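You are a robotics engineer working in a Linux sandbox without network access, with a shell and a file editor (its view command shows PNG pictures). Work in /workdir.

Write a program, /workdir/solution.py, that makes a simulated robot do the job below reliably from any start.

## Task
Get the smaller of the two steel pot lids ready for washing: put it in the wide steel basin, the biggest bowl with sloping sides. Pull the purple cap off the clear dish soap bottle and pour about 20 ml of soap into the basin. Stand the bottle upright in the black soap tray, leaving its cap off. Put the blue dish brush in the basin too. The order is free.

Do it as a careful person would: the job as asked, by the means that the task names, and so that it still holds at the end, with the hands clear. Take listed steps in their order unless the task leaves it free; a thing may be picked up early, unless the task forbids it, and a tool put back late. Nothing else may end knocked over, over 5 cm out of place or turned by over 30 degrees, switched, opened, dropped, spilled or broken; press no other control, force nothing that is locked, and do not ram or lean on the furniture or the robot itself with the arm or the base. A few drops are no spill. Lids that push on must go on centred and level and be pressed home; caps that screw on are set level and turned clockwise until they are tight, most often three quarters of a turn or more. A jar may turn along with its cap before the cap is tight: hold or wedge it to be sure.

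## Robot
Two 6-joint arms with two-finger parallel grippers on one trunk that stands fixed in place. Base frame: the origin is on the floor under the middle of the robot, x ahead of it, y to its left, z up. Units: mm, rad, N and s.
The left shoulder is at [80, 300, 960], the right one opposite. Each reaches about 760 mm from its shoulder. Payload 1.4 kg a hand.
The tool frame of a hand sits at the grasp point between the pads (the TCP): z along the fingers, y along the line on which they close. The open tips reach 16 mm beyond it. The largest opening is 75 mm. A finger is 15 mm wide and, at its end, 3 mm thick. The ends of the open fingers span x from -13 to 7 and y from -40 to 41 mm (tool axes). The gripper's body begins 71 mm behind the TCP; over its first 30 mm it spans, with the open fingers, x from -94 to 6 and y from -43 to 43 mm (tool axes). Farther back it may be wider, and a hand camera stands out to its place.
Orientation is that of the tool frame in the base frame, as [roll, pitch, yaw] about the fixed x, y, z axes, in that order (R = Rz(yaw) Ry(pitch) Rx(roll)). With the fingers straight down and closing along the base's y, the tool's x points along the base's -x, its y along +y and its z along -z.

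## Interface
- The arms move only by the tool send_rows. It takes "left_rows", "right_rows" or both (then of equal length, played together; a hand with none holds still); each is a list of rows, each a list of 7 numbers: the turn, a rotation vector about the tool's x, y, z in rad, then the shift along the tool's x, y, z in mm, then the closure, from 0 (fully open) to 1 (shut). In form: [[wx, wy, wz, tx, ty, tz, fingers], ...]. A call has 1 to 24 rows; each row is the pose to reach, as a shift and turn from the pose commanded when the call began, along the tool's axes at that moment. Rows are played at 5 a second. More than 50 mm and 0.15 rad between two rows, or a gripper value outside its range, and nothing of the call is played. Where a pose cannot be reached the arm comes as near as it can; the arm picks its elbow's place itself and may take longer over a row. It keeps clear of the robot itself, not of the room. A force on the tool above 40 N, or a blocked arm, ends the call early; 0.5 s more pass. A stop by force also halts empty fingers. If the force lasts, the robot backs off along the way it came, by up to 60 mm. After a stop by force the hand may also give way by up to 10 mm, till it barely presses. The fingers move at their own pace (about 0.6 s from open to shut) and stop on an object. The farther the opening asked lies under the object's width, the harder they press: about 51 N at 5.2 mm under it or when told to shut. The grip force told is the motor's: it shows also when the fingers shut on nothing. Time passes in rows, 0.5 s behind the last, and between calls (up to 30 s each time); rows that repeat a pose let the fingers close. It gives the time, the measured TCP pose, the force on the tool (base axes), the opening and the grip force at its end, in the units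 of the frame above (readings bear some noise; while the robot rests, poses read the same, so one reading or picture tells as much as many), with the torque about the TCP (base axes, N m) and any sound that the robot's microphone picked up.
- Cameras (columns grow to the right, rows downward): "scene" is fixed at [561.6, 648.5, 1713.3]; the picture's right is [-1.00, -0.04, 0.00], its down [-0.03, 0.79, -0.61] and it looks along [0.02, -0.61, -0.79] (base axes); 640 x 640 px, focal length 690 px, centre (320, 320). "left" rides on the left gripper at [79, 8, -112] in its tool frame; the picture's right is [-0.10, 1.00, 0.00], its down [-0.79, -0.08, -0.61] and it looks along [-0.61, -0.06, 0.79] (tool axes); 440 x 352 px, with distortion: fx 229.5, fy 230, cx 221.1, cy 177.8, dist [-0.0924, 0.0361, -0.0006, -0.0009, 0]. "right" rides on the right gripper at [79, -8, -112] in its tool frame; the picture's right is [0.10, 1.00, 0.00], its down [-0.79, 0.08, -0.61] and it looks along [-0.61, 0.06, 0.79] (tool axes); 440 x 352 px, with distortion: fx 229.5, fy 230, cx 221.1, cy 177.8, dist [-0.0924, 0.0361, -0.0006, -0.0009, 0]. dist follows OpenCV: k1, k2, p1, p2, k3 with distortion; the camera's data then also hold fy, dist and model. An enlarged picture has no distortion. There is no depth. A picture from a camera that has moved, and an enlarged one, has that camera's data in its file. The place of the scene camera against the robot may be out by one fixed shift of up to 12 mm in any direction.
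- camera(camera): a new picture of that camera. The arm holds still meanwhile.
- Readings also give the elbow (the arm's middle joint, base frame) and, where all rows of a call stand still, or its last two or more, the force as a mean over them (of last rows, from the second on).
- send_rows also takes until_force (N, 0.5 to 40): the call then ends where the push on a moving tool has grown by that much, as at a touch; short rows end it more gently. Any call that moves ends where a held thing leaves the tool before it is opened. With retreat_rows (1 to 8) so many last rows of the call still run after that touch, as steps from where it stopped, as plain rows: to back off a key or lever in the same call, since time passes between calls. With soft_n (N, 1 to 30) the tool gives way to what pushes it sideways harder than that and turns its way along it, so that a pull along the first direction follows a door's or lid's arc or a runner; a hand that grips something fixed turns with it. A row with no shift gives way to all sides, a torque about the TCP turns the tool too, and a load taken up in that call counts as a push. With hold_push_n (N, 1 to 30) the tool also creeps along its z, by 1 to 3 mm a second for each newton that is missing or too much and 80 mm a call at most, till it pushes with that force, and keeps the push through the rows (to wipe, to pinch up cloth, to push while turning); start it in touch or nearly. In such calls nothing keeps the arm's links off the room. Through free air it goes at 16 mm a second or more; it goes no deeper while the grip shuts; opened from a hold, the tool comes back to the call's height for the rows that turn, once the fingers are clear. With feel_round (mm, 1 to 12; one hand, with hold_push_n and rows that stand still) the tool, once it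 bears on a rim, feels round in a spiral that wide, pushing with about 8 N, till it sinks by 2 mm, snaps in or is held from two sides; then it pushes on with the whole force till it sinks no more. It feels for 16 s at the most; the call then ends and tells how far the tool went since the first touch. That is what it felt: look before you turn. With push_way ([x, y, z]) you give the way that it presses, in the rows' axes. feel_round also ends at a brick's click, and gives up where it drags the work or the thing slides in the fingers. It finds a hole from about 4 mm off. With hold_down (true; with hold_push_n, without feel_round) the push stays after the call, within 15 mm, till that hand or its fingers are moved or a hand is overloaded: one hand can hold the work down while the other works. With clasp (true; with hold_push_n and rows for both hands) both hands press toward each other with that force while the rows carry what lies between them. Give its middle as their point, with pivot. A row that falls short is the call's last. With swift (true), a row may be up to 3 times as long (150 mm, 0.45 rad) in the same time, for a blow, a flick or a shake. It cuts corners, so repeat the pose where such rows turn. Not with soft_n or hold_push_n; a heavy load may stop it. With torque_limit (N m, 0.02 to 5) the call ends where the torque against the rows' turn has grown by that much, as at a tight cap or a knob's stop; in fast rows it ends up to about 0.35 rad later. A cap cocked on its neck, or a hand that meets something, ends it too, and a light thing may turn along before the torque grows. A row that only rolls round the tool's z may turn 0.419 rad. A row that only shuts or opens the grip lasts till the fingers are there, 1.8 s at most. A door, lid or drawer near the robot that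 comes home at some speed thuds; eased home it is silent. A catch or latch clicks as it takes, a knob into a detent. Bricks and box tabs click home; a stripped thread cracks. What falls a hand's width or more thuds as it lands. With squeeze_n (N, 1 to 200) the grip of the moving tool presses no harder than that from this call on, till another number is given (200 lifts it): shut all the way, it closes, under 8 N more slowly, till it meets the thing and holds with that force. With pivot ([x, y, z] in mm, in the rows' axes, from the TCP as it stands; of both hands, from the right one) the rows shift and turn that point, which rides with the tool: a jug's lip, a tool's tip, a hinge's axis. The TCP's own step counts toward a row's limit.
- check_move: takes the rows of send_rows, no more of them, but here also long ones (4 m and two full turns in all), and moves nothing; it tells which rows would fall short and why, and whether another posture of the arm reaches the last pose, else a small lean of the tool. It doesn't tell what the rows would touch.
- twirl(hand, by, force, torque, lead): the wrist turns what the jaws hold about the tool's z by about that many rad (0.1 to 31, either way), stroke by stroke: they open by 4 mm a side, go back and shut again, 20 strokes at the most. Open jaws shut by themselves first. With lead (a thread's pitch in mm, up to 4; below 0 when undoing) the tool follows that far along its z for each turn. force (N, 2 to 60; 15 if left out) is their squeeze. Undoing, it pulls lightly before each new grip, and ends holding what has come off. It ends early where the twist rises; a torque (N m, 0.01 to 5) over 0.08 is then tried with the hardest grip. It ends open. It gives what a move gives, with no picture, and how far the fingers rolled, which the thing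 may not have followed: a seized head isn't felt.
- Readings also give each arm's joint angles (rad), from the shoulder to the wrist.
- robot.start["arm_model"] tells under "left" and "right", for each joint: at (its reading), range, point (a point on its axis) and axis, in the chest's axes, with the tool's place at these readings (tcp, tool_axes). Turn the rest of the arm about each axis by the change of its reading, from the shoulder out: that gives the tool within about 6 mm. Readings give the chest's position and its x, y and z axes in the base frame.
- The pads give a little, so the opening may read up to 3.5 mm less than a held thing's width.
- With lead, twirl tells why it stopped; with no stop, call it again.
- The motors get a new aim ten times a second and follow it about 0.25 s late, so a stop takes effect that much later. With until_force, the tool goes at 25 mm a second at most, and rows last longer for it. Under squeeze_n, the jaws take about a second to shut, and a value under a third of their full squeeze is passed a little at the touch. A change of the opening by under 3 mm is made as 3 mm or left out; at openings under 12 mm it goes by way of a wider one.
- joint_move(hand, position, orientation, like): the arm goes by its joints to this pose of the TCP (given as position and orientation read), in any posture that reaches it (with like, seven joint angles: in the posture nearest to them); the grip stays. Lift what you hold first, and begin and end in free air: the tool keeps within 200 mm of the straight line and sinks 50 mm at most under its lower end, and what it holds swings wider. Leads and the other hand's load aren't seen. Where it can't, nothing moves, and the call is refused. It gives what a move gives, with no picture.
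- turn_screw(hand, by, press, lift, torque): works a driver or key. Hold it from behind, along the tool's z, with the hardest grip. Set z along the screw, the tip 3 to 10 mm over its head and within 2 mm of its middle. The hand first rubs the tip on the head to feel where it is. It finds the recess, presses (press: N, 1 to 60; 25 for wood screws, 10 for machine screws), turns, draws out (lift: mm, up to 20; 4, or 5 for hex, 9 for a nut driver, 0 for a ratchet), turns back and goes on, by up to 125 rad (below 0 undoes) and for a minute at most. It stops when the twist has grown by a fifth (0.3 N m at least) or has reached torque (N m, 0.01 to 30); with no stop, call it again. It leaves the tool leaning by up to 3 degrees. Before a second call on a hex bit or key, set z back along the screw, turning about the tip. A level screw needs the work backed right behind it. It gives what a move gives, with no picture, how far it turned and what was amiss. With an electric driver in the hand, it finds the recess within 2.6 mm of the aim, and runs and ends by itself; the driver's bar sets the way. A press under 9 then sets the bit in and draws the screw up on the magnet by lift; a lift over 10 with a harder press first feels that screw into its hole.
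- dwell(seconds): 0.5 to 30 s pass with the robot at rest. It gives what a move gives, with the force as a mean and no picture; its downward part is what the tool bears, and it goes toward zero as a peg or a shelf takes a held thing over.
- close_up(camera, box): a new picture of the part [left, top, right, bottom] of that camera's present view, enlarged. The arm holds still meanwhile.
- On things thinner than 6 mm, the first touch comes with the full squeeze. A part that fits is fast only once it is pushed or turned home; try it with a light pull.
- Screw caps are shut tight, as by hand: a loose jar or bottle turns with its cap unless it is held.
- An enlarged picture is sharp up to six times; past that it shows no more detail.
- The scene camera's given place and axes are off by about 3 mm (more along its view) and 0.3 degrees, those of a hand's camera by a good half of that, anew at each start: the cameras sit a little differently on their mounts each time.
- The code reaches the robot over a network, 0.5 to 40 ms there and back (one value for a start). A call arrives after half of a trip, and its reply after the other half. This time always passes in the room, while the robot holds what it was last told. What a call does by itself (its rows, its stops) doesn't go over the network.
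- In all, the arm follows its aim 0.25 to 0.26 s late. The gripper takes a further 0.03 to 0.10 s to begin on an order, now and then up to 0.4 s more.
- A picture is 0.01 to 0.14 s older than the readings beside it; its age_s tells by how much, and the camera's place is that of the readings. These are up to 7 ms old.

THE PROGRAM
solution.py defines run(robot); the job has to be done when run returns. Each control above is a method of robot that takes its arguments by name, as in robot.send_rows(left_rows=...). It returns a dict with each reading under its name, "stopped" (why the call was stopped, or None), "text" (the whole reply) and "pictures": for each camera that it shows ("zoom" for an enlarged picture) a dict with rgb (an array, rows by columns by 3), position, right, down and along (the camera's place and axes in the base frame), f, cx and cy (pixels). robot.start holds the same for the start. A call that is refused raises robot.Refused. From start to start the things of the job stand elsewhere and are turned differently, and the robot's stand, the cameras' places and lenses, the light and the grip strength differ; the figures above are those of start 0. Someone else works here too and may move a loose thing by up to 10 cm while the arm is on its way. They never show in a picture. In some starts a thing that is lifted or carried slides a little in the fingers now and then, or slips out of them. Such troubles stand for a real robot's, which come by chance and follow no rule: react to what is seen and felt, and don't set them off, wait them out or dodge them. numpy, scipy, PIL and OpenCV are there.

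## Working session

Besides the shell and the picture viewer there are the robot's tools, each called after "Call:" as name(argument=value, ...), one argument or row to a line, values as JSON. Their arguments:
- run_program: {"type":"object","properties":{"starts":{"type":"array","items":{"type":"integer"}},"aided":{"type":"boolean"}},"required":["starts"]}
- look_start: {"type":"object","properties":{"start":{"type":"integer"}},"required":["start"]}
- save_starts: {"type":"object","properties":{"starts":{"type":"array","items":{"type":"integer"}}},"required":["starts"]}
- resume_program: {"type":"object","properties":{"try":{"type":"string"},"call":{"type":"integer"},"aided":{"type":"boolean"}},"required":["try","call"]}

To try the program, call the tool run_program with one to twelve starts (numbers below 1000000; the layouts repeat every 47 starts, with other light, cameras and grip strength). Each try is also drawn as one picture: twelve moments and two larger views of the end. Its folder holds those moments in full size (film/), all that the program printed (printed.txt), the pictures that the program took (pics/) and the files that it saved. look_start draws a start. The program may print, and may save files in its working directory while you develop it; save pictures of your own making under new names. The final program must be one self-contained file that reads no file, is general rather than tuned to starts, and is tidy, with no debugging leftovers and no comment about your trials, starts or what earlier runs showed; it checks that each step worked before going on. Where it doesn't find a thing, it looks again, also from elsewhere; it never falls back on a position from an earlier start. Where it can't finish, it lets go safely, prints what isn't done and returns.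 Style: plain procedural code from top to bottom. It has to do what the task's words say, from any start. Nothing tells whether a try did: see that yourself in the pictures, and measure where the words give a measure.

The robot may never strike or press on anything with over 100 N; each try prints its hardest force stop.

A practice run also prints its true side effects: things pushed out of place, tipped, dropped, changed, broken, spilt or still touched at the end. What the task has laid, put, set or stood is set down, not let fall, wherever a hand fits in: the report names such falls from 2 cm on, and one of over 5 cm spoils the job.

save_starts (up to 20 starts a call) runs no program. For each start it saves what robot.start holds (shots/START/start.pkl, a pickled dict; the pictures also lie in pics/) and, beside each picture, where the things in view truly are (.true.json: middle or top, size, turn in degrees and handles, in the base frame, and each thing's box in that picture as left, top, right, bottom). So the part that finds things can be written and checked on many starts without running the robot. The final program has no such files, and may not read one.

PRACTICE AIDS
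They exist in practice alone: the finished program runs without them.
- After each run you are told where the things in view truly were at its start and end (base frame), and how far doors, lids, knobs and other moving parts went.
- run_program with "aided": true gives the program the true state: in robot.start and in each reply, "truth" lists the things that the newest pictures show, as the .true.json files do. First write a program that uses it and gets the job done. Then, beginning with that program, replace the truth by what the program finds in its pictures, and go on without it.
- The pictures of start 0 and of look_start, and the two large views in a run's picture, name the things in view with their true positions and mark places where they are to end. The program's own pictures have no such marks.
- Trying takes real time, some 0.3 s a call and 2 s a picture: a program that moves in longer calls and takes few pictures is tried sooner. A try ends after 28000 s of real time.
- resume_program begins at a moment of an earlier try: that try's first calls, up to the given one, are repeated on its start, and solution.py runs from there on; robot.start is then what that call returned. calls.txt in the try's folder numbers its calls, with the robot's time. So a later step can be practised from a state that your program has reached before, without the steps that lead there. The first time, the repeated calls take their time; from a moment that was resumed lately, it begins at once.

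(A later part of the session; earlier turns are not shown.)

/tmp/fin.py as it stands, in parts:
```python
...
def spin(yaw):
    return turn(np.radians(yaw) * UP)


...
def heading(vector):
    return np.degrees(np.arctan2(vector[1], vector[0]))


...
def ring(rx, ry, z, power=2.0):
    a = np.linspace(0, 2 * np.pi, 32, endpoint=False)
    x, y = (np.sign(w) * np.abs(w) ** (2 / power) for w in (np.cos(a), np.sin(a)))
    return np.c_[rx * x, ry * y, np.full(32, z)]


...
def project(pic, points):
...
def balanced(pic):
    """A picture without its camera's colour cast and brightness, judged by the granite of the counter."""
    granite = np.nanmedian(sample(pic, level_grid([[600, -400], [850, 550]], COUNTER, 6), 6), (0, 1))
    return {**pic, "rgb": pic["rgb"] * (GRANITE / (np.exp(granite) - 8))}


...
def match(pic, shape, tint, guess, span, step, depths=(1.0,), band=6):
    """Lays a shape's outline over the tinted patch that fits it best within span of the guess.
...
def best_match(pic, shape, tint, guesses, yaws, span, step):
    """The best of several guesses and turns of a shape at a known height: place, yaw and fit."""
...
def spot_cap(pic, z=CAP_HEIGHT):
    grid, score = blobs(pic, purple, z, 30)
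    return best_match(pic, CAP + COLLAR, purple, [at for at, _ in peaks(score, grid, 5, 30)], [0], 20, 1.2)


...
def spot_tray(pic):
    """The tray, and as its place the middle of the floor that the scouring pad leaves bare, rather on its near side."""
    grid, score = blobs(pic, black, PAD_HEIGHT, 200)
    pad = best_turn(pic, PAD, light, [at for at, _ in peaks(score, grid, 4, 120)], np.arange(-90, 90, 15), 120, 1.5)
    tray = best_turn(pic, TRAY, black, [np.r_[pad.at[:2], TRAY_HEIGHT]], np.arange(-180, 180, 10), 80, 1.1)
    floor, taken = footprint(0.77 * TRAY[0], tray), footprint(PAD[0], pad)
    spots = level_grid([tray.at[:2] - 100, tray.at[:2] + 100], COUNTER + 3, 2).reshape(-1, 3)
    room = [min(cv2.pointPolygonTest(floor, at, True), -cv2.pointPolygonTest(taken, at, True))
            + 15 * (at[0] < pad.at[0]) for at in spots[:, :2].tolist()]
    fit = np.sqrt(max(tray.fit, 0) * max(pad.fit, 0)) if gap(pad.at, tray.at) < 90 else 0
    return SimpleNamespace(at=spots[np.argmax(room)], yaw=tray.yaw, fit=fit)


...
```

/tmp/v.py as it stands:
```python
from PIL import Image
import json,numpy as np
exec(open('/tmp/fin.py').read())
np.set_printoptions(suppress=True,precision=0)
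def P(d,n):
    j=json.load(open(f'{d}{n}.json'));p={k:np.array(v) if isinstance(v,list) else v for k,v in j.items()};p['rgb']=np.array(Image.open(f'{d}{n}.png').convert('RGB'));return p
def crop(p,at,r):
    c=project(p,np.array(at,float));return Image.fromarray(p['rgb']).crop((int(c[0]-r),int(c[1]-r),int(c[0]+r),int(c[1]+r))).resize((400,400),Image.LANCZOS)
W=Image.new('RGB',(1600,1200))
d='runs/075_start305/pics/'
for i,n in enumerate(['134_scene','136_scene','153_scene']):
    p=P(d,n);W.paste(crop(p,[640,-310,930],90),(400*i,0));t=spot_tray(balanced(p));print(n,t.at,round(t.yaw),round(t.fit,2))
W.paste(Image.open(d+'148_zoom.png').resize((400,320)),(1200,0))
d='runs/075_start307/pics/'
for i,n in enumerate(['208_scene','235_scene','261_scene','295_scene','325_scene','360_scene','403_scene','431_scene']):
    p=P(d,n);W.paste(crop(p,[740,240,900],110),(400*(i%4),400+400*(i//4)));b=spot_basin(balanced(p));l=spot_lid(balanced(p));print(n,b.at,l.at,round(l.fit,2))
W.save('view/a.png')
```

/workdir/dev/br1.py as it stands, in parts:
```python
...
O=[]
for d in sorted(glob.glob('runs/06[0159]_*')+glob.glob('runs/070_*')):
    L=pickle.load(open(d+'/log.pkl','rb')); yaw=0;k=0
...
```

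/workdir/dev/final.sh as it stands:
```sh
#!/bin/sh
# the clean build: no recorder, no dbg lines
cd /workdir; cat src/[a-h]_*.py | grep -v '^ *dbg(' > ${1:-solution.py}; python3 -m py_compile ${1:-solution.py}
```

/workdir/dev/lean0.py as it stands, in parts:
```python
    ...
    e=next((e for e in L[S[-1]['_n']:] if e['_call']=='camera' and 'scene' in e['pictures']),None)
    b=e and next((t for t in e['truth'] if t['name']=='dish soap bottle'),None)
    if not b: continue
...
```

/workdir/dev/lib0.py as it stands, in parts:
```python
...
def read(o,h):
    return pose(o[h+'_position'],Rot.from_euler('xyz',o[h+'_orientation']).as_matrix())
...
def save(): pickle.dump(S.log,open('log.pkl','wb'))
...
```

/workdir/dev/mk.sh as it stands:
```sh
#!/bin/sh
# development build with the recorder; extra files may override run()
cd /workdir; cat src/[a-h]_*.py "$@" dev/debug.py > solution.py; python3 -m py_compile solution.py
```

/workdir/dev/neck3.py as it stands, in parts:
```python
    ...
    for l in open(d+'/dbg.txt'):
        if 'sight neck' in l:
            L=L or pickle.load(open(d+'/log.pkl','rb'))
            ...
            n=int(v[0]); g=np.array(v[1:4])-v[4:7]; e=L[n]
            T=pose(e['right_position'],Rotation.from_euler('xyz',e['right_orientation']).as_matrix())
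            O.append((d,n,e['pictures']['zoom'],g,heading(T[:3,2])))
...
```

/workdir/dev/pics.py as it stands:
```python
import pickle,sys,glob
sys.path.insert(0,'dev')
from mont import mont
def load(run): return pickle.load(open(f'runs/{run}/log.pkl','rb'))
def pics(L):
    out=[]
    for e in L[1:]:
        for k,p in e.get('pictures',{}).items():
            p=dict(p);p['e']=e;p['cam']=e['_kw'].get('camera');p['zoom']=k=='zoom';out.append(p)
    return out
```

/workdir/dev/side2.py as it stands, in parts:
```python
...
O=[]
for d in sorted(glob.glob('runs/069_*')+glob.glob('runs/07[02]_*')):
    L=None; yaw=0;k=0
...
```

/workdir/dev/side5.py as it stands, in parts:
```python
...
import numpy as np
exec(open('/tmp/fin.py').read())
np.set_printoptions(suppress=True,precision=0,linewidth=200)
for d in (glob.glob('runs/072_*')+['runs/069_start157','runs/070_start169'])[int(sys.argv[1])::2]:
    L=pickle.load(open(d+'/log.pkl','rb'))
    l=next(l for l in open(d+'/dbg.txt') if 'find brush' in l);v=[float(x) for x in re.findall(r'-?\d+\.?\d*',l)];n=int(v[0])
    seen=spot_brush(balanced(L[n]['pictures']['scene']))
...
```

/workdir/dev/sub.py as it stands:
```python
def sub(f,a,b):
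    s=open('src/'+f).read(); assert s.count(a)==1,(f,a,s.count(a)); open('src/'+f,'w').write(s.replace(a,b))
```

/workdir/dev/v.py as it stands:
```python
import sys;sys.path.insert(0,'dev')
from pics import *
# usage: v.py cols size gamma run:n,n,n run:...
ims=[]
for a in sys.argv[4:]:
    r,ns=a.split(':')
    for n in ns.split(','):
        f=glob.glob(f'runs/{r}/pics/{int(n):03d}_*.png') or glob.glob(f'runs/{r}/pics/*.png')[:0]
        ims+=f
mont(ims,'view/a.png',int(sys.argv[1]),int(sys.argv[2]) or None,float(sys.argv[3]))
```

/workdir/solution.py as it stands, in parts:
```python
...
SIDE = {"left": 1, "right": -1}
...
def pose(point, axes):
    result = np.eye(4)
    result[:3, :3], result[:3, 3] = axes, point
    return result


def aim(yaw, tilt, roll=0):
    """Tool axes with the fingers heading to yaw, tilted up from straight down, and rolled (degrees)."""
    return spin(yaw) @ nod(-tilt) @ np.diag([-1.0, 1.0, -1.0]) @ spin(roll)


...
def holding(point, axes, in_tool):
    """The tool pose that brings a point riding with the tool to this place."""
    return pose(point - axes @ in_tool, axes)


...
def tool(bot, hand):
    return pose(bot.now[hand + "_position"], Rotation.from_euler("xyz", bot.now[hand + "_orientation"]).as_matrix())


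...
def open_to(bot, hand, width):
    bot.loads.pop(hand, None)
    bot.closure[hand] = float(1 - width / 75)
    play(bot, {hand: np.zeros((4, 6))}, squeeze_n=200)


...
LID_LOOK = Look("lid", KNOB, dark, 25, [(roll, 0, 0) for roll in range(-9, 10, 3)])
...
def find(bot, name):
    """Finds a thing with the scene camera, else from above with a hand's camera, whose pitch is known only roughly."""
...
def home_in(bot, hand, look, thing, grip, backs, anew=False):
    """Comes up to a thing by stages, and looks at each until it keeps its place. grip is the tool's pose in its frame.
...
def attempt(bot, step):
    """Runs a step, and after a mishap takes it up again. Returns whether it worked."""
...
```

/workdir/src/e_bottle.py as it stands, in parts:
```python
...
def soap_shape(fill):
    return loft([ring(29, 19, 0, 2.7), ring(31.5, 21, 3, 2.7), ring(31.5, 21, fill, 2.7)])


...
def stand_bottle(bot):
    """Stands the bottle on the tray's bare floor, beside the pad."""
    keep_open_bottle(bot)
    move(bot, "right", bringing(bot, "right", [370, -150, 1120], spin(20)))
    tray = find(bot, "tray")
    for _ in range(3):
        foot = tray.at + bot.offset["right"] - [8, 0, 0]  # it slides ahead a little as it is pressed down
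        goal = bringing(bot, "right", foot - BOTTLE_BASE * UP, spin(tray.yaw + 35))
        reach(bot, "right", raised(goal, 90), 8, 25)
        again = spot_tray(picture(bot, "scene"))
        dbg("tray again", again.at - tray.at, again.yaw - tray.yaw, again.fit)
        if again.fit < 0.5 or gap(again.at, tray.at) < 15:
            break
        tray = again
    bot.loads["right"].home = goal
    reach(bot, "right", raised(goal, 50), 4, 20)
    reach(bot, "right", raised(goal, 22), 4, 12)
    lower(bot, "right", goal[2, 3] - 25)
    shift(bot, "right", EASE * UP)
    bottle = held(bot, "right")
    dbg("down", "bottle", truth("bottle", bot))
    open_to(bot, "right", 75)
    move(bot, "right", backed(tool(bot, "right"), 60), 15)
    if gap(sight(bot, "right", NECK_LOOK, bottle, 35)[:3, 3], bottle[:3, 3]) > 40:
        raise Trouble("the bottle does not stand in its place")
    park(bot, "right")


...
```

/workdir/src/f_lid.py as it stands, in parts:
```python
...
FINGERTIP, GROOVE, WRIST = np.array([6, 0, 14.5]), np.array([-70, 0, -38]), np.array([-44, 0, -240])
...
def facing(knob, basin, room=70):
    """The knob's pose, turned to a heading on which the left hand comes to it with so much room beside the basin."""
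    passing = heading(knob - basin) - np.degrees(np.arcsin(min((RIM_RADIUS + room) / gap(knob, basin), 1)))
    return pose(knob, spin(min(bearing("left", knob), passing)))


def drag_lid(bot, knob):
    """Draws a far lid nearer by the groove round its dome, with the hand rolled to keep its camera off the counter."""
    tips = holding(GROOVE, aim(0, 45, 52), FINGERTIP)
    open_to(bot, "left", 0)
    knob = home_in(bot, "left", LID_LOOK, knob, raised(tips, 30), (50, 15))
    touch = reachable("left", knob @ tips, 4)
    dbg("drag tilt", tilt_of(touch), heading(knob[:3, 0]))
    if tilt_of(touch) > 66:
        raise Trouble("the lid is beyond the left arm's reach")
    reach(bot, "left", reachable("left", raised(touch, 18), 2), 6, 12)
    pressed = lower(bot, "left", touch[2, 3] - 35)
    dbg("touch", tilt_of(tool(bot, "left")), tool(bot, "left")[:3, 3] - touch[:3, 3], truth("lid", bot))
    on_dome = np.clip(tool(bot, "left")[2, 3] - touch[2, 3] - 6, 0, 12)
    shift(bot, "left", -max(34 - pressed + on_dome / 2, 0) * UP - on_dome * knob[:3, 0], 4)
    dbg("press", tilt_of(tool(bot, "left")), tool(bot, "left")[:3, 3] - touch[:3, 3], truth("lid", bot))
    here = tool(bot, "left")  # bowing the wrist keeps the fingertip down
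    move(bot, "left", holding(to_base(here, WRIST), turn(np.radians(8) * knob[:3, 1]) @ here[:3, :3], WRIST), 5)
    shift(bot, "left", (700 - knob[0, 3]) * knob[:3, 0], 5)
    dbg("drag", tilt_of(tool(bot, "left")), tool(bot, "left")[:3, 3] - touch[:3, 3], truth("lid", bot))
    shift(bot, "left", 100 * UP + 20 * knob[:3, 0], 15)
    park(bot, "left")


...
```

View /workdir/view/a.png

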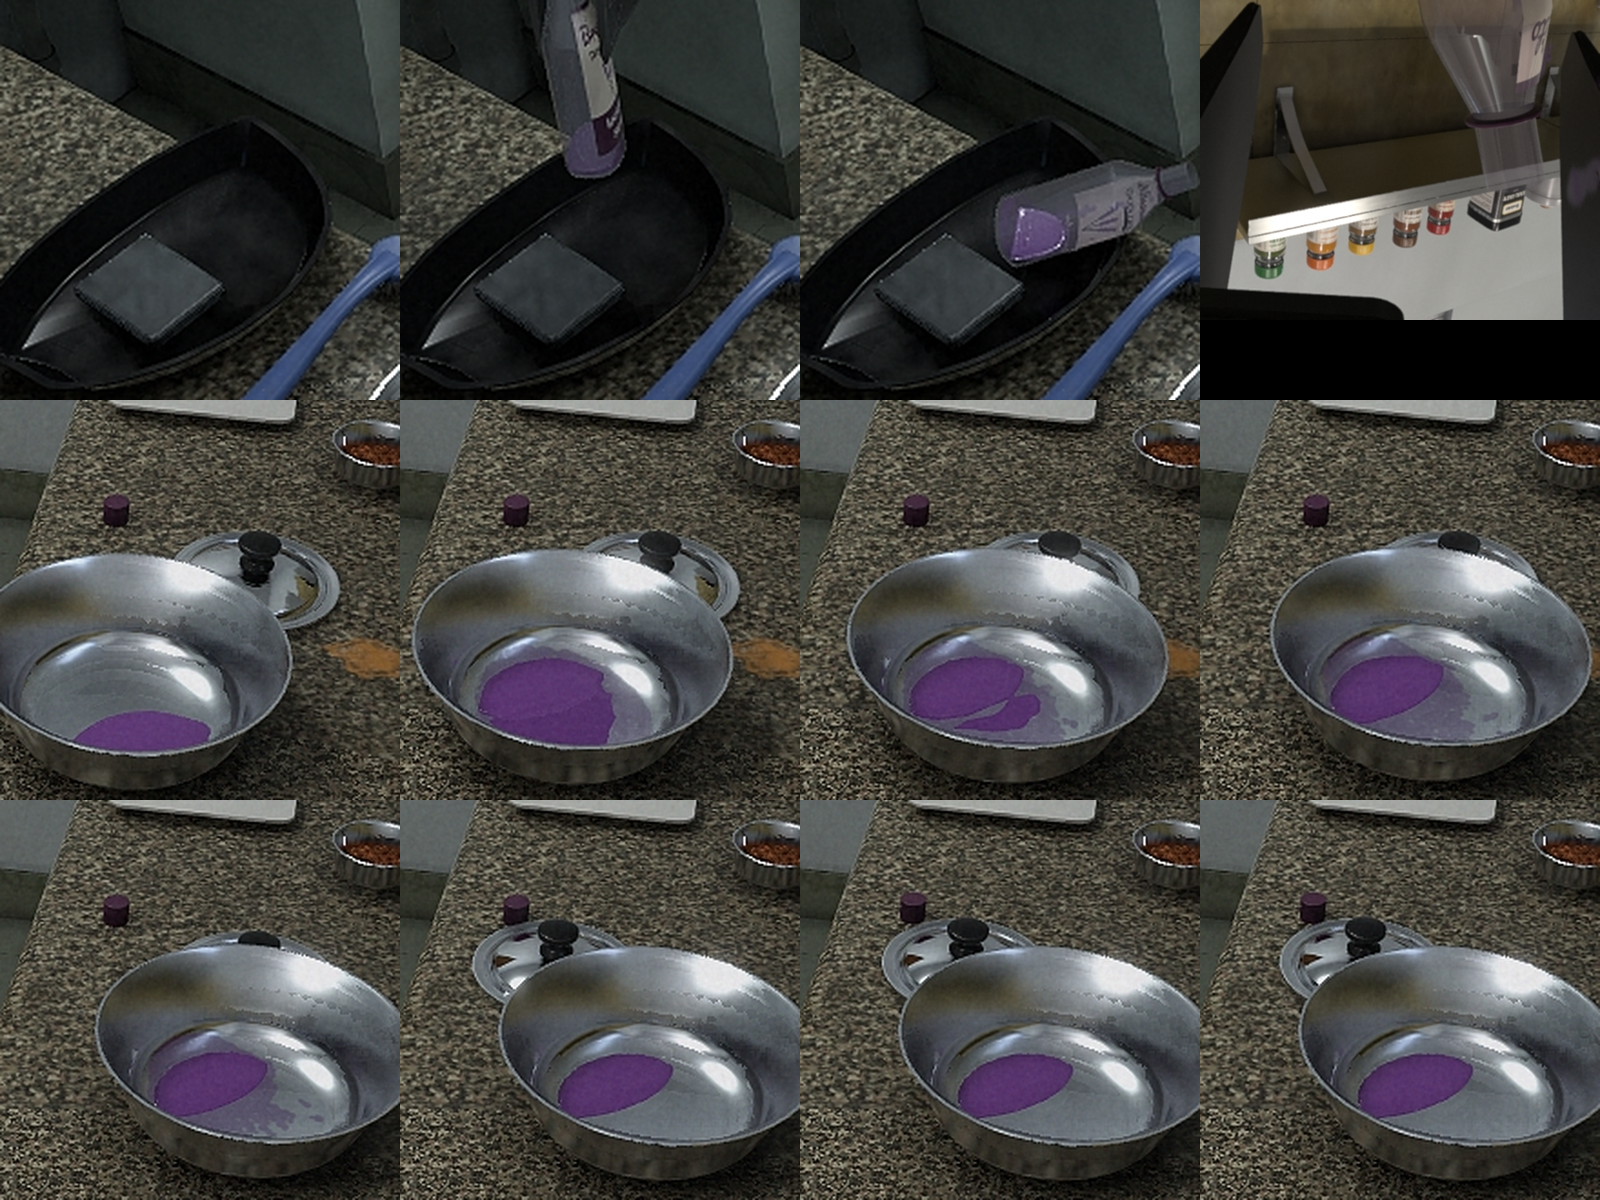

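```bash
cd /workdir; cat > /tmp/v2.py <<'E'
exec(open('/tmp/v.py').read().split("W=Image")[0])
W=Image.new('RGB',(1800,900))
d='runs/075_start305/pics/'
p=P(d,'136_scene');b=balanced(p)
im=cv2.resize(p['rgb'],None,fx=6,fy=6,interpolation=cv2.INTER_CUBIC);im=np.clip(im*1.8,0,255).astype(np.uint8)
def line(pts,c): cv2.polylines(im,[(6*project(p,np.array(pts,float))+2.5).astype(np.int32)],False,c,1)
t=spot_tray(b)
for z in (863,953): line(t.at*[1,1,0]+ring(31,21,z,2.7)@spin(33).T,(0,255,0))
line([[*t.at[:2],863],[*t.at[:2],1100]],(0,255,0))
c=6*project(p,np.array([620,-330,960.]));W.paste(Image.fromarray(im).crop((int(c[0]-450),int(c[1]-450),int(c[0]+450),int(c[1]+450))),(0,0))
f=Image.open('runs/075_start305/film/05_241s.png');print(f.size);s=f.size[0]/640;c=project(p,np.array([620,-330,960.]))*s
W.paste(f.crop((int(c[0]-75*s),int(c[1]-75*s),int(c[0]+75*s),int(c[1]+75*s))).resize((450,450),Image.LANCZOS).point(lambda v:min(255,int(v*1.8))),(900,0))
for i,n in enumerate(['131_zoom','078_zoom']): W.paste(Image.open(d+n+'.png').resize((450,360)),(900+450*i,460))
W.paste(Image.open(d+'149_zoom.png').resize((450,360)),(1350,0))
W.save('view/a.png')
for z in (943,953,963):
  f=best_match(b,soap_shape(10),tinged,[np.r_[t.at[:2],z]],[33],40,1);print(z,f.at,f.fit)
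q=P(d,'029_scene');s=spot_cap(balanced(q));print('cap scene',s.at,s.fit,'tray',t.at)
for n in ('024_zoom','148_zoom'):
  j=P(d,n);print(n,j['position'],np.round(j['along'],2).tolist())
E
python3 /tmp/v2.py; sed -n 100,124p runs/075_start305/calls.txt | cut -d' ' -f1,2,4 | tr '\n' ';'
```

```text
(640, 400)
943 [ 610. -339.  943.] 0.5819531679153442
953 [ 616. -329.  953.] 0.5783721804618835
963 [ 623. -319.  963.] 0.5798062682151794
cap scene [ 649. -120. 1015.] 0.7012718915939331 tray [ 607. -335.  863.]
024_zoom [ 482. -124.  920.] [0.94, 0.06, 0.34]
148_zoom [ 460. -454.  929.] [0.75, 0.57, 0.34]
100 206.5 send_rows;101 206.5 camera;102 208.7 send_rows;103 215.2 dwell;104 217.1 send_rows;105 220.4 send_rows;106 232.9 dwell;107 232.9 close_up;108 232.9 close_up;109 235.4 send_rows;110 235.4 camera;111 241.4 send_rows;112 241.4 camera;113 244.9 send_rows;114 246.0 send_rows;115 247.1 send_rows;116 248.2 send_rows;117 249.3 send_rows;118 250.4 send_rows;119 251.6 send_rows;120 252.3 send_rows;121 254.0 send_rows;122 255.5 send_rows;123 255.5 close_up;124 255.6 close_up;
```

View /workdir/view/a.png

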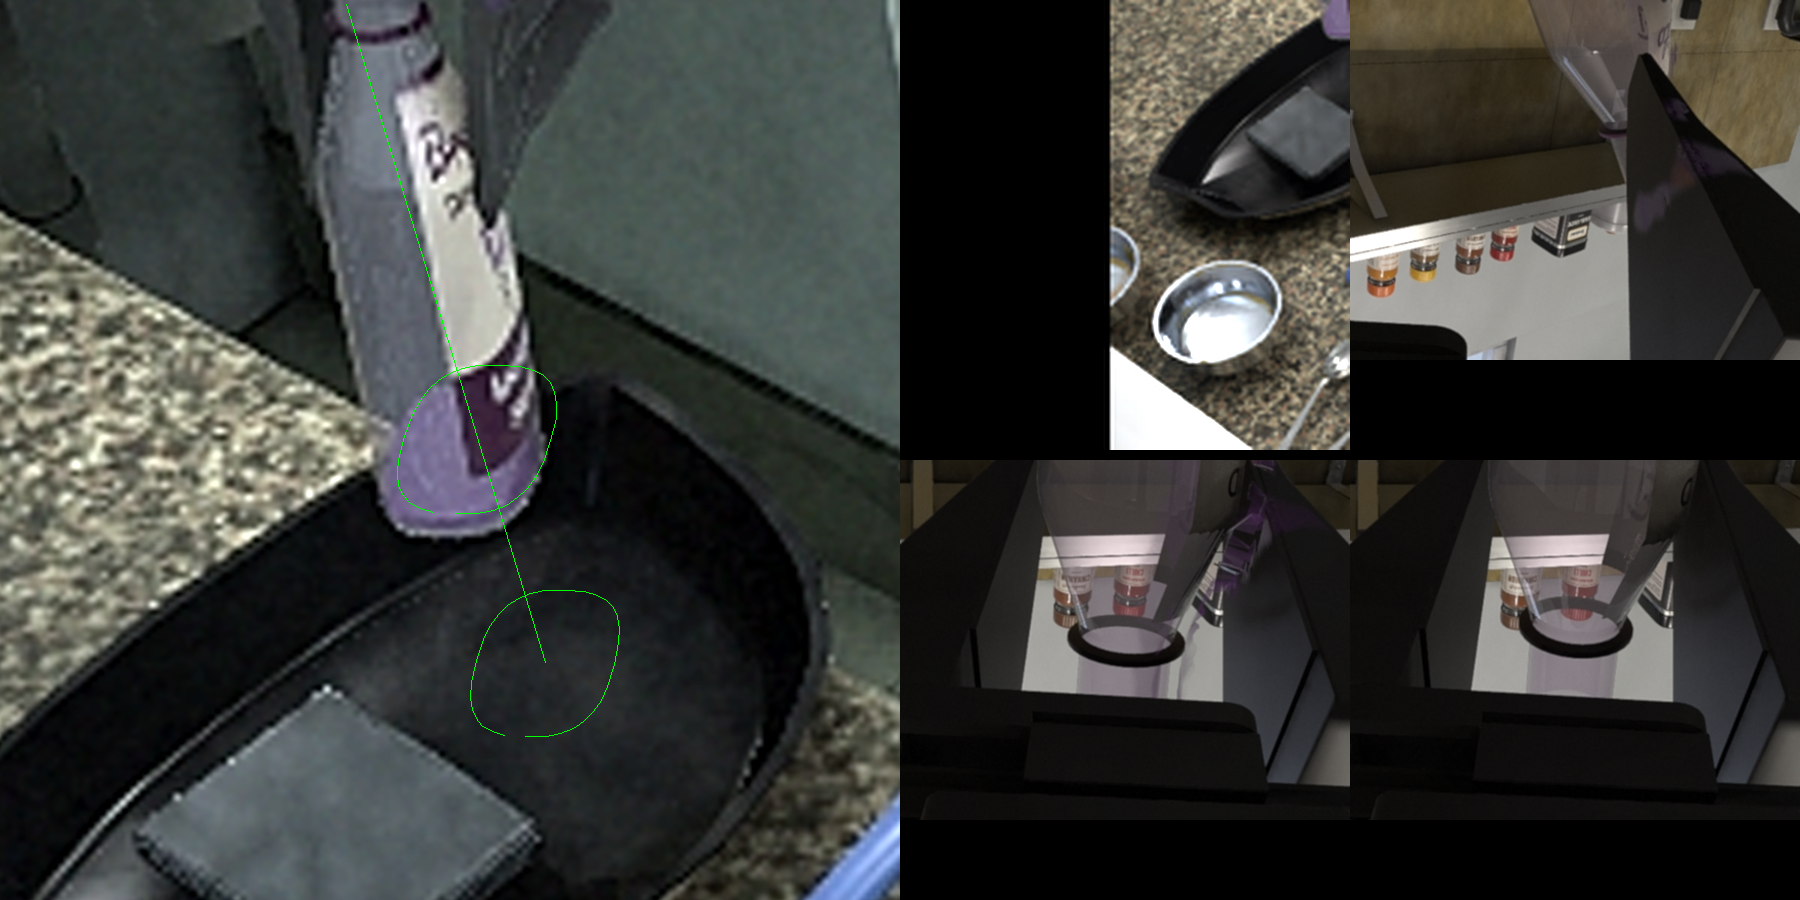

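```bash
cd /workdir && cat > dev/tray2.py <<'E'
import sys,glob,re,pickle
import numpy as np
exec(open('/tmp/fin.py').read())
from multiprocessing import Pool
def one(d):
  try:
    lines=open(d+'/dbg.txt').read().split('\n')
    i=next(i for i,l in enumerate(lines) if 'tray again' in l);n0=int(re.match(r'\[(\d+)',lines[i])[1])
    l=next(l for l in lines[i:] if 'sight neck' in l);v=[float(x) for x in re.findall(r'-?\d+\.?\d*',l)];n=int(v[0])
    L=pickle.load(open(d+'/log.pkl','rb'))
    T=lambda n:{t['name']:t for m in L[:n+1] for t in m.get('truth',[])}
    pad=np.array(T(n)['scouring pad']['centre']);b=T(n+1)['dish soap bottle'];h=T(n0+2)['dish soap bottle']
    z=Rotation.from_euler('xyz',L[n]['right_orientation']).as_matrix()[:,2];dl=spin(-heading(z))@v[4:7]
    return (d[5:].replace('_start',':'),*np.round(np.array(h['centre'])-pad)[:2],*np.round(np.array(b['centre'])-pad)[:2],b.get('tilt'),*np.round(dl[:2]),v[-1])
  except Exception as e: return None
R=[r for r in Pool(2).map(one,sorted(glob.glob('runs/06[0159]_*')+glob.glob('runs/07[02]_*'))) if r]
for r in sorted(R,key=lambda r:r[1]): print('%s h%d,%d e%d,%d t%s n%d,%d %.1f'%r,end=' | ')
E
python3 dev/tray2.py
```

```text
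070:163 h-107,-4 e-95,-5 t0 n2,-5 0.8 | 069:155 h-105,6 e-99,16 t0 n10,11 0.9 | 072:180 h-105,4 e-95,5 t0 n4,1 0.8 | 072:171 h-103,-6 e-93,-8 t0 n6,-4 0.8 | 070:150 h-101,3 e-95,7 t0 n2,7 0.9 | 060:125 h-100,-10 e-93,-11 t0 n7,0 0.9 | 069:159 h-100,-10 e-94,-10 t0 n-5,1 0.9 | 069:150 h-99,5 e-90,9 t0 n6,4 0.9 | 069:152 h-99,-19 e-94,-20 t0 n-1,-11 0.9 | 065:141 h-98,0 e-87,6 t0 n11,3 0.9 | 069:151 h-98,-4 e-99,3 t0 n10,17 0.8 | 072:179 h-98,-2 e-92,-1 t0 n3,4 0.8 | 060:116 h-97,0 e-88,4 t0 n14,-2 0.9 | 070:167 h-97,-23 e-82,-27 t0 n4,-15 0.9 | 069:137 h-96,-4 e-90,-1 t0 n9,0 0.8 | 070:166 h-96,0 e-94,1 t0 n3,5 0.9 | 070:168 h-96,-1 e-90,2 t0 n1,0 0.9 | 072:172 h-96,-4 e-90,-5 t0 n1,-3 0.9 | 072:175 h-96,-2 e-89,-1 t0 n-2,1 0.8 | 072:178 h-96,2 e-90,1 t0 n12,-6 0.8 | 070:165 h-95,-14 e-93,-15 t0 n-7,4 0.8 | 070:170 h-95,4 e-87,5 t0 n7,0 0.9 | 061:133 h-94,-4 e-95,-10 t0 n-6,3 0.9 | 070:157 h-94,-11 e-80,-19 t0 n6,-16 0.9 | 072:173 h-94,-3 e-87,-6 t0 n3,-11 0.8 | 072:174 h-94,-7 e-84,-7 t0 n6,2 0.9 | 065:140 h-93,-4 e-90,-3 t0 n-1,5 0.9 | 069:145 h-93,-12 e-87,-14 t0 n8,1 0.9 | 069:146 h-93,-17 e-86,-20 t0 n6,-11 0.9 | 060:124 h-92,-14 e-83,-12 t0 n7,-4 0.9 | 065:148 h-92,-9 e-83,-4 t0 n8,5 0.9 | 069:147 h-92,-10 e-85,-9 t0 n2,4 0.9 | 069:158 h-92,-5 e-88,-3 t0 n-1,5 0.9 | 070:169 h-92,-1 e-86,-4 t0 n-20,1 0.9 | 072:176 h-92,-8 e-81,-14 t0 n4,-15 0.8 | 072:177 h-92,-19 e-81,-30 t0 n-6,-20 0.9 | 060:112 h-91,5 e-83,9 t0 n8,1 0.9 | 061:134 h-91,-5 e-89,-2 t0 n16,8 0.8 | 069:157 h-91,-6 e-91,-18 t0 n-4,-17 0.9 | 070:162 h-91,-8 e-83,-12 t0 n-15,-2 0.8 | 070:164 h-91,-17 e-75,-19 t0 n5,-8 0.9 | 061:135 h-90,-12 e-81,-11 t0 n0,-3 0.9 | 069:160 h-90,4 e-85,5 t0 n2,-1 0.8 | 070:161 h-90,-7 e-89,-10 t0 n-3,-7 0.9 | 072:164 h-90,-19 e-80,-21 t0 n2,-5 0.8 | 072:181 h-90,-2 e-84,3 t0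 n14,7 0.8 | 060:120 h-89,-22 e-76,-30 t0 n1,-14 0.9 | 060:121 h-89,-3 e-83,-1 t0 n4,0 0.9 | 061:132 h-89,-1 e-80,2 t0 n15,2 0.9 | 061:137 h-89,0 e-79,3 t0 n7,-1 0.9 | 065:137 h-89,-2 e-80,0 t0 n7,-1 0.8 | 065:142 h-89,-9 e-72,-12 t0 n8,-17 0.9 | 061:128 h-88,-1 e-80,0 t0 n10,0 0.8 | 060:122 h-87,-6 e-84,-8 t0 n-2,2 0.9 | 061:127 h-87,3 e-81,4 t0 n8,6 0.9 | 060:126 h-86,-13 e-79,-15 t0 n1,-9 0.9 | 061:136 h-86,-7 e-81,-7 t0 n6,0 0.9 | 060:113 h-85,-7 e-78,-1 t0 n16,1 0.9 | 061:129 h-85,-24 e-76,-24 t0 n-14,-11 0.8 | 065:144 h-85,-12 e-76,-19 t0 n0,-14 0.9 | 065:145 h-85,-17 e-76,-19 t0 n13,-2 0.9 | 065:149 h-85,4 e-78,1 t0 n-16,-5 0.8 | 061:138 h-84,-12 e-74,-7 t0 n5,-3 0.9 | 065:146 h-84,-15 e-79,0 t14 n3,24 0.8 | 065:147 h-84,-11 e-76,-8 t0 n4,3 0.8 | 061:130 h-83,-11 e-78,-27 t0 n13,-20 0.8 | 060:115 h-82,-15 e-70,-17 t0 n4,-10 0.9 | 065:139 h-82,-4 e-83,-12 t0 n5,-2 0.8 | 065:143 h-82,-11 e-74,-9 t0 n8,1 0.9 | 060:123 h-81,1 e-76,1 t0 n2,2 0.9 | 060:118 h-80,-7 e-72,-9 t0 n5,1 0.8 | 061:139 h67,-8 e66,7 t0 n36,15 0.9 | 
```

```bash
cd /workdir && cp solution.py solution_075.py && python3 - <<'E'
import sys;sys.path.insert(0,'dev')
from sub import sub
sub('e_bottle.py','- [8, 0, 0]  # it slides ahead a little as it is pressed down','- [14, 0, 0]  # pressed down, it slides ahead toward the pad')
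sub('f_lid.py','''    """Draws a far lid nearer by the groove round its dome, with the hand rolled to keep its camera off the counter."""
    tips = holding(GROOVE, aim(0, 45, 52), FINGERTIP)''','''    """Draws a far lid nearer by the groove round its dome.

    The hand is rolled, to keep its camera off the counter and its body off the basin.
    """
    tips = holding(GROOVE, aim(0, 45, -56), FINGERTIP)''')
E
cat > dev/x5.py <<'E'


def run(robot):
    bot = SimpleNamespace(robot=robot, now=robot.start, closure={hand: 0.0 for hand in SIDE}, loads={}, taken={},
                          offset={hand: np.zeros(3) for hand in SIDE}, mishaps=0, brush_roll=0)
    bot.first = {hand: tool(bot, hand) for hand in SIDE}
    attempt(bot, let_go)
    basin = find(bot, "basin").at
    for _ in range(2):
        open_to(bot, "left", 75)
        seen = find(bot, "lid")
        lookout = pose([min(750 - seen.at[0], -35), 0, -25], aim(0, 45))
        knob = home_in(bot, "left", LID_LOOK, facing(seen.at, basin), lookout, (160,))
        drag_lid(bot, facing(knob[:3, 3], basin, 88))
        after = find(bot, "lid").at
        print(seen.at.round(), after.round())
        if after[0] < 750:
            break
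E
sh dev/mk.sh dev/x5.py
```

```text
(no output)
```

Call:
run_program(
  starts=[307,164,178,302,305,166],
  aided=true,
)

```text
start 307: the program ran to its end; ended at 71 s after 51 calls; force stops 0; side effects: none; picture: runs/076_start307/film.png
truly, at the start (base frame, mm): small steel lid middle [785.0, 341.0, 887.0], turned 4.0 degrees; steel basin middle [690.0, 110.0, 905.0], turned -180.0 degrees; dish soap bottle middle [628.0, -64.0, 942.0], turned -167.0 degrees; black soap tray top [670.0, -270.0, 863.0], turned 180.0 degrees; dish brush middle [670.0, -130.0, 880.0], turned -180.0 degrees; soap tray middle [675.0, -269.0, 877.0], turned 180.0 degrees; scouring pad middle [696.0, -279.0, 870.0]; bottle cap middle [628.0, -64.0, 1015.0], turned -167.0 degrees; kitchen scale tare button middle [614.0, 675.0, 879.0], slid to -0.0 (shut 0.0, open 2.0)
truly, at the end (base frame, mm): small steel lid middle [697.0, 333.0, 887.0], turned 6.0 degrees; steel basin middle [690.0, 110.0, 905.0], turned -180.0 degrees; dish soap bottle middle [628.0, -64.0, 942.0], turned -167.0 degrees; black soap tray top [670.0, -270.0, 863.0], turned 180.0 degrees; dish brush middle [670.0, -130.0, 880.0], turned -180.0 degrees; soap tray middle [675.0, -269.0, 877.0], turned 180.0 degrees; bottle cap middle [628.0, -64.0, 1015.0], turned -167.0 degrees; scouring pad middle [696.0, -279.0, 870.0]
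truly, parts that move: kitchen scale tare button slides from 0 (shut) to 2 (open) mm: -0 at the start, -0 to -0 on the way, -0 at the end; kettle switch turns from 0 (shut) to 14 (open) degrees: 0 at the start, 0 to 0 on the way, 0 at the end; right low cupboard door turns from 0 (shut) to 108 (open) degrees: 0 at the start, 0 to 0 on the way, 0 at the end
[786. 327. 908.] [694. 308. 908.]

start 164: the program ran to its end; ended at 64 s after 49 calls; force stops 0; side effects: none; picture: runs/076_start164/film.png
truly, at the start (base frame, mm): small steel lid middle [773.0, 299.0, 887.0], turned -168.0 degrees; steel basin middle [690.0, 60.0, 905.0], turned -180.0 degrees; dish soap bottle middle [650.0, -120.0, 942.0], turned 180.0 degrees; black soap tray top [670.0, -320.0, 863.0], turned 180.0 degrees; dish brush middle [670.0, -180.0, 880.0], turned -180.0 degrees; soap tray middle [675.0, -319.0, 877.0], turned 180.0 degrees; scouring pad middle [696.0, -329.0, 870.0]; bottle cap middle [650.0, -120.0, 1015.0], turned 180.0 degrees
truly, at the end (base frame, mm): small steel lid middle [691.0, 293.0, 887.0], turned -168.0 degrees; steel basin middle [690.0, 60.0, 905.0], turned -180.0 degrees; dish soap bottle middle [650.0, -120.0, 942.0], turned 180.0 degrees; black soap tray top [670.0, -320.0, 863.0], turned 180.0 degrees; dish brush middle [670.0, -180.0, 880.0], turned -180.0 degrees; soap tray middle [675.0, -319.0, 877.0], turned 180.0 degrees; bottle cap middle [650.0, -120.0, 1015.0], turned 180.0 degrees; scouring pad middle [696.0, -329.0, 870.0]
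truly, parts that move: kettle switch turns from 0 (shut) to 14 (open) degrees: 0 at the start, 0 to 0 on the way, 0 at the end; right low cupboard door turns from 0 (shut) to 108 (open) degrees: 0 at the start, 0 to 0 on the way, 0 at the end; kitchen scale tare button slides from 0 (shut) to 2 (open) mm: -0 at the start, -0 to -0 on the way, -0 at the end
[768. 307. 908.] [709. 283. 908.]

start 178: the program ran to its end; ended at 50 s after 35 calls; force stops 0; side effects: none; picture: runs/076_start178/film.png
truly, at the start (base frame, mm): small steel lid middle [785.0, 397.0, 887.0], turned -107.0 degrees; steel basin middle [740.0, 110.0, 905.0], turned -180.0 degrees; dish soap bottle middle [700.0, -70.0, 942.0], turned 180.0 degrees; black soap tray top [720.0, -270.0, 863.0], turned 180.0 degrees; dish brush middle [720.0, -130.0, 880.0], turned -180.0 degrees; soap tray middle [725.0, -269.0, 877.0], turned 180.0 degrees; scouring pad middle [746.0, -279.0, 870.0]; bottle cap middle [700.0, -70.0, 1015.0], turned 180.0 degrees
truly, at the end (base frame, mm): small steel lid middle [685.0, 382.0, 887.0], turned -100.0 degrees; steel basin middle [740.0, 110.0, 905.0], turned -180.0 degrees; dish soap bottle middle [700.0, -70.0, 942.0], turned 180.0 degrees; black soap tray top [720.0, -270.0, 863.0], turned 180.0 degrees; dish brush middle [720.0, -130.0, 880.0], turned -180.0 degrees; soap tray middle [725.0, -269.0, 877.0], turned 180.0 degrees; scouring pad middle [746.0, -279.0, 870.0]; bottle cap middle [700.0, -70.0, 1015.0], turned 180.0 degrees
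truly, parts that move: right low cupboard door turns from 0 (shut) to 108 (open) degrees: 0 at the start, 0 to 0 on the way, 0 at the end
[781. 395. 908.] [681. 380. 908.]

start 302: the program ran to its end; ended at 54 s after 38 calls; force stops 0; side effects: none; picture: runs/076_start302/film.png
truly, at the start (base frame, mm): small steel lid middle [777.0, 367.0, 887.0], turned 137.0 degrees; steel basin middle [690.0, 110.0, 905.0], turned -180.0 degrees; dish soap bottle middle [641.0, -64.0, 942.0], turned 12.0 degrees; black soap tray top [670.0, -270.0, 863.0], turned 180.0 degrees; dish brush middle [670.0, -130.0, 880.0], turned -180.0 degrees; soap tray middle [675.0, -269.0, 877.0], turned 180.0 degrees; scouring pad middle [696.0, -279.0, 870.0]; bottle cap middle [641.0, -64.0, 1015.0], turned 12.0 degrees; kitchen scale tare button middle [614.0, 675.0, 879.0], slid to -0.0 (shut 0.0, open 2.0)
truly, at the end (base frame, mm): small steel lid middle [675.0, 360.0, 887.0], turned 141.0 degrees; steel basin middle [690.0, 110.0, 905.0], turned -180.0 degrees; dish soap bottle middle [641.0, -64.0, 942.0], turned 12.0 degrees; black soap tray top [670.0, -270.0, 863.0], turned 180.0 degrees; dish brush middle [670.0, -130.0, 880.0], turned -180.0 degrees; soap tray middle [675.0, -269.0, 877.0], turned 180.0 degrees; scouring pad middle [696.0, -279.0, 870.0]; bottle cap middle [641.0, -64.0, 1015.0], turned 12.0 degrees
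truly, parts that move: kitchen scale tare button slides from 0 (shut) to 2 (open) mm: -0 at the start, -0 to -0 on the way, -0 at the end; right low cupboard door turns from 0 (shut) to 108 (open) degrees: 0 at the start, 0 to 0 on the way, 0 at the end
[771. 359. 908.] [669. 353. 908.]

start 305: the program ran to its end; ended at 51 s after 41 calls; force stops 0; side effects: none; picture: runs/076_start305/film.png
truly, at the start (base frame, mm): small steel lid middle [773.0, 299.0, 887.0], turned -168.0 degrees; steel basin middle [690.0, 60.0, 905.0], turned -180.0 degrees; dish soap bottle middle [650.0, -120.0, 942.0], turned -180.0 degrees; black soap tray top [670.0, -320.0, 863.0], turned 180.0 degrees; dish brush middle [670.0, -180.0, 880.0], turned -180.0 degrees; soap tray middle [675.0, -319.0, 877.0], turned 180.0 degrees; scouring pad middle [696.0, -329.0, 870.0]; bottle cap middle [650.0, -120.0, 1015.0], turned -180.0 degrees
truly, at the end (base frame, mm): small steel lid middle [686.0, 293.0, 887.0], turned -166.0 degrees; steel basin middle [690.0, 60.0, 905.0], turned -180.0 degrees; dish soap bottle middle [650.0, -120.0, 942.0], turned -180.0 degrees; black soap tray top [670.0, -320.0, 863.0], turned 180.0 degrees; dish brush middle [670.0, -180.0, 880.0], turned -180.0 degrees; soap tray middle [675.0, -319.0, 877.0], turned 180.0 degrees; bottle cap middle [650.0, -120.0, 1015.0], turned -180.0 degrees; scouring pad middle [696.0, -329.0, 870.0]
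truly, parts that move: right low cupboard door turns from 0 (shut) to 108 (open) degrees: 0 at the start, 0 to 0 on the way, 0 at the end
[774. 301. 908.] [688. 297. 908.]

start 166: the program ran to its end; ended at 56 s after 39 calls; force stops 0; side effects: none; picture: runs/076_start166/film.png
truly, at the start (base frame, mm): small steel lid middle [785.0, 341.0, 887.0], turned 4.0 degrees; steel basin middle [690.0, 110.0, 905.0], turned -180.0 degrees; dish soap bottle middle [628.0, -64.0, 942.0], turned -167.0 degrees; black soap tray top [670.0, -270.0, 863.0], turned 180.0 degrees; dish brush middle [670.0, -130.0, 880.0], turned -180.0 degrees; soap tray middle [675.0, -269.0, 877.0], turned 180.0 degrees; scouring pad middle [696.0, -279.0, 870.0]; bottle cap middle [628.0, -64.0, 1015.0], turned -167.0 degrees
truly, at the end (base frame, mm): small steel lid middle [679.0, 341.0, 887.0], turned 7.0 degrees; steel basin middle [690.0, 110.0, 905.0], turned -180.0 degrees; dish soap bottle middle [628.0, -64.0, 942.0], turned -167.0 degrees; black soap tray top [670.0, -270.0, 863.0], turned 180.0 degrees; dish brush middle [670.0, -130.0, 880.0], turned -180.0 degrees; soap tray middle [675.0, -269.0, 877.0], turned 180.0 degrees; bottle cap middle [628.0, -64.0, 1015.0], turned -167.0 degrees; scouring pad middle [696.0, -279.0, 870.0]
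truly, parts that move: right low cupboard door turns from 0 (shut) to 108 (open) degrees: 0 at the start, 0 to 0 on the way, 0 at the end
[786. 356. 908.] [679. 354. 908.]
```

```bash
cd /workdir && sh dev/final.sh && awk 'length>120' solution.py; grep -c "dbg\|truth" solution.py; diff solution_075.py solution.py; mkdir -p src_old11 && cp src/*.py src_old11/; cp solution.py solution_077.py
```

```text
0
931c931
<         foot = tray.at + bot.offset["right"] - [8, 0, 0]  # it slides ahead a little as it is pressed down
---
>         foot = tray.at + bot.offset["right"] - [14, 0, 0]  # pressed down, it slides ahead toward the pad
997,998c997,1001
<     """Draws a far lid nearer by the groove round its dome, with the hand rolled to keep its camera off the counter."""
<     tips = holding(GROOVE, aim(0, 45, 52), FINGERTIP)
---
>     """Draws a far lid nearer by the groove round its dome.
> 
>     The hand is rolled, to keep its camera off the counter and its body off the basin.
>     """
>     tips = holding(GROOVE, aim(0, 45, -56), FINGERTIP)
```

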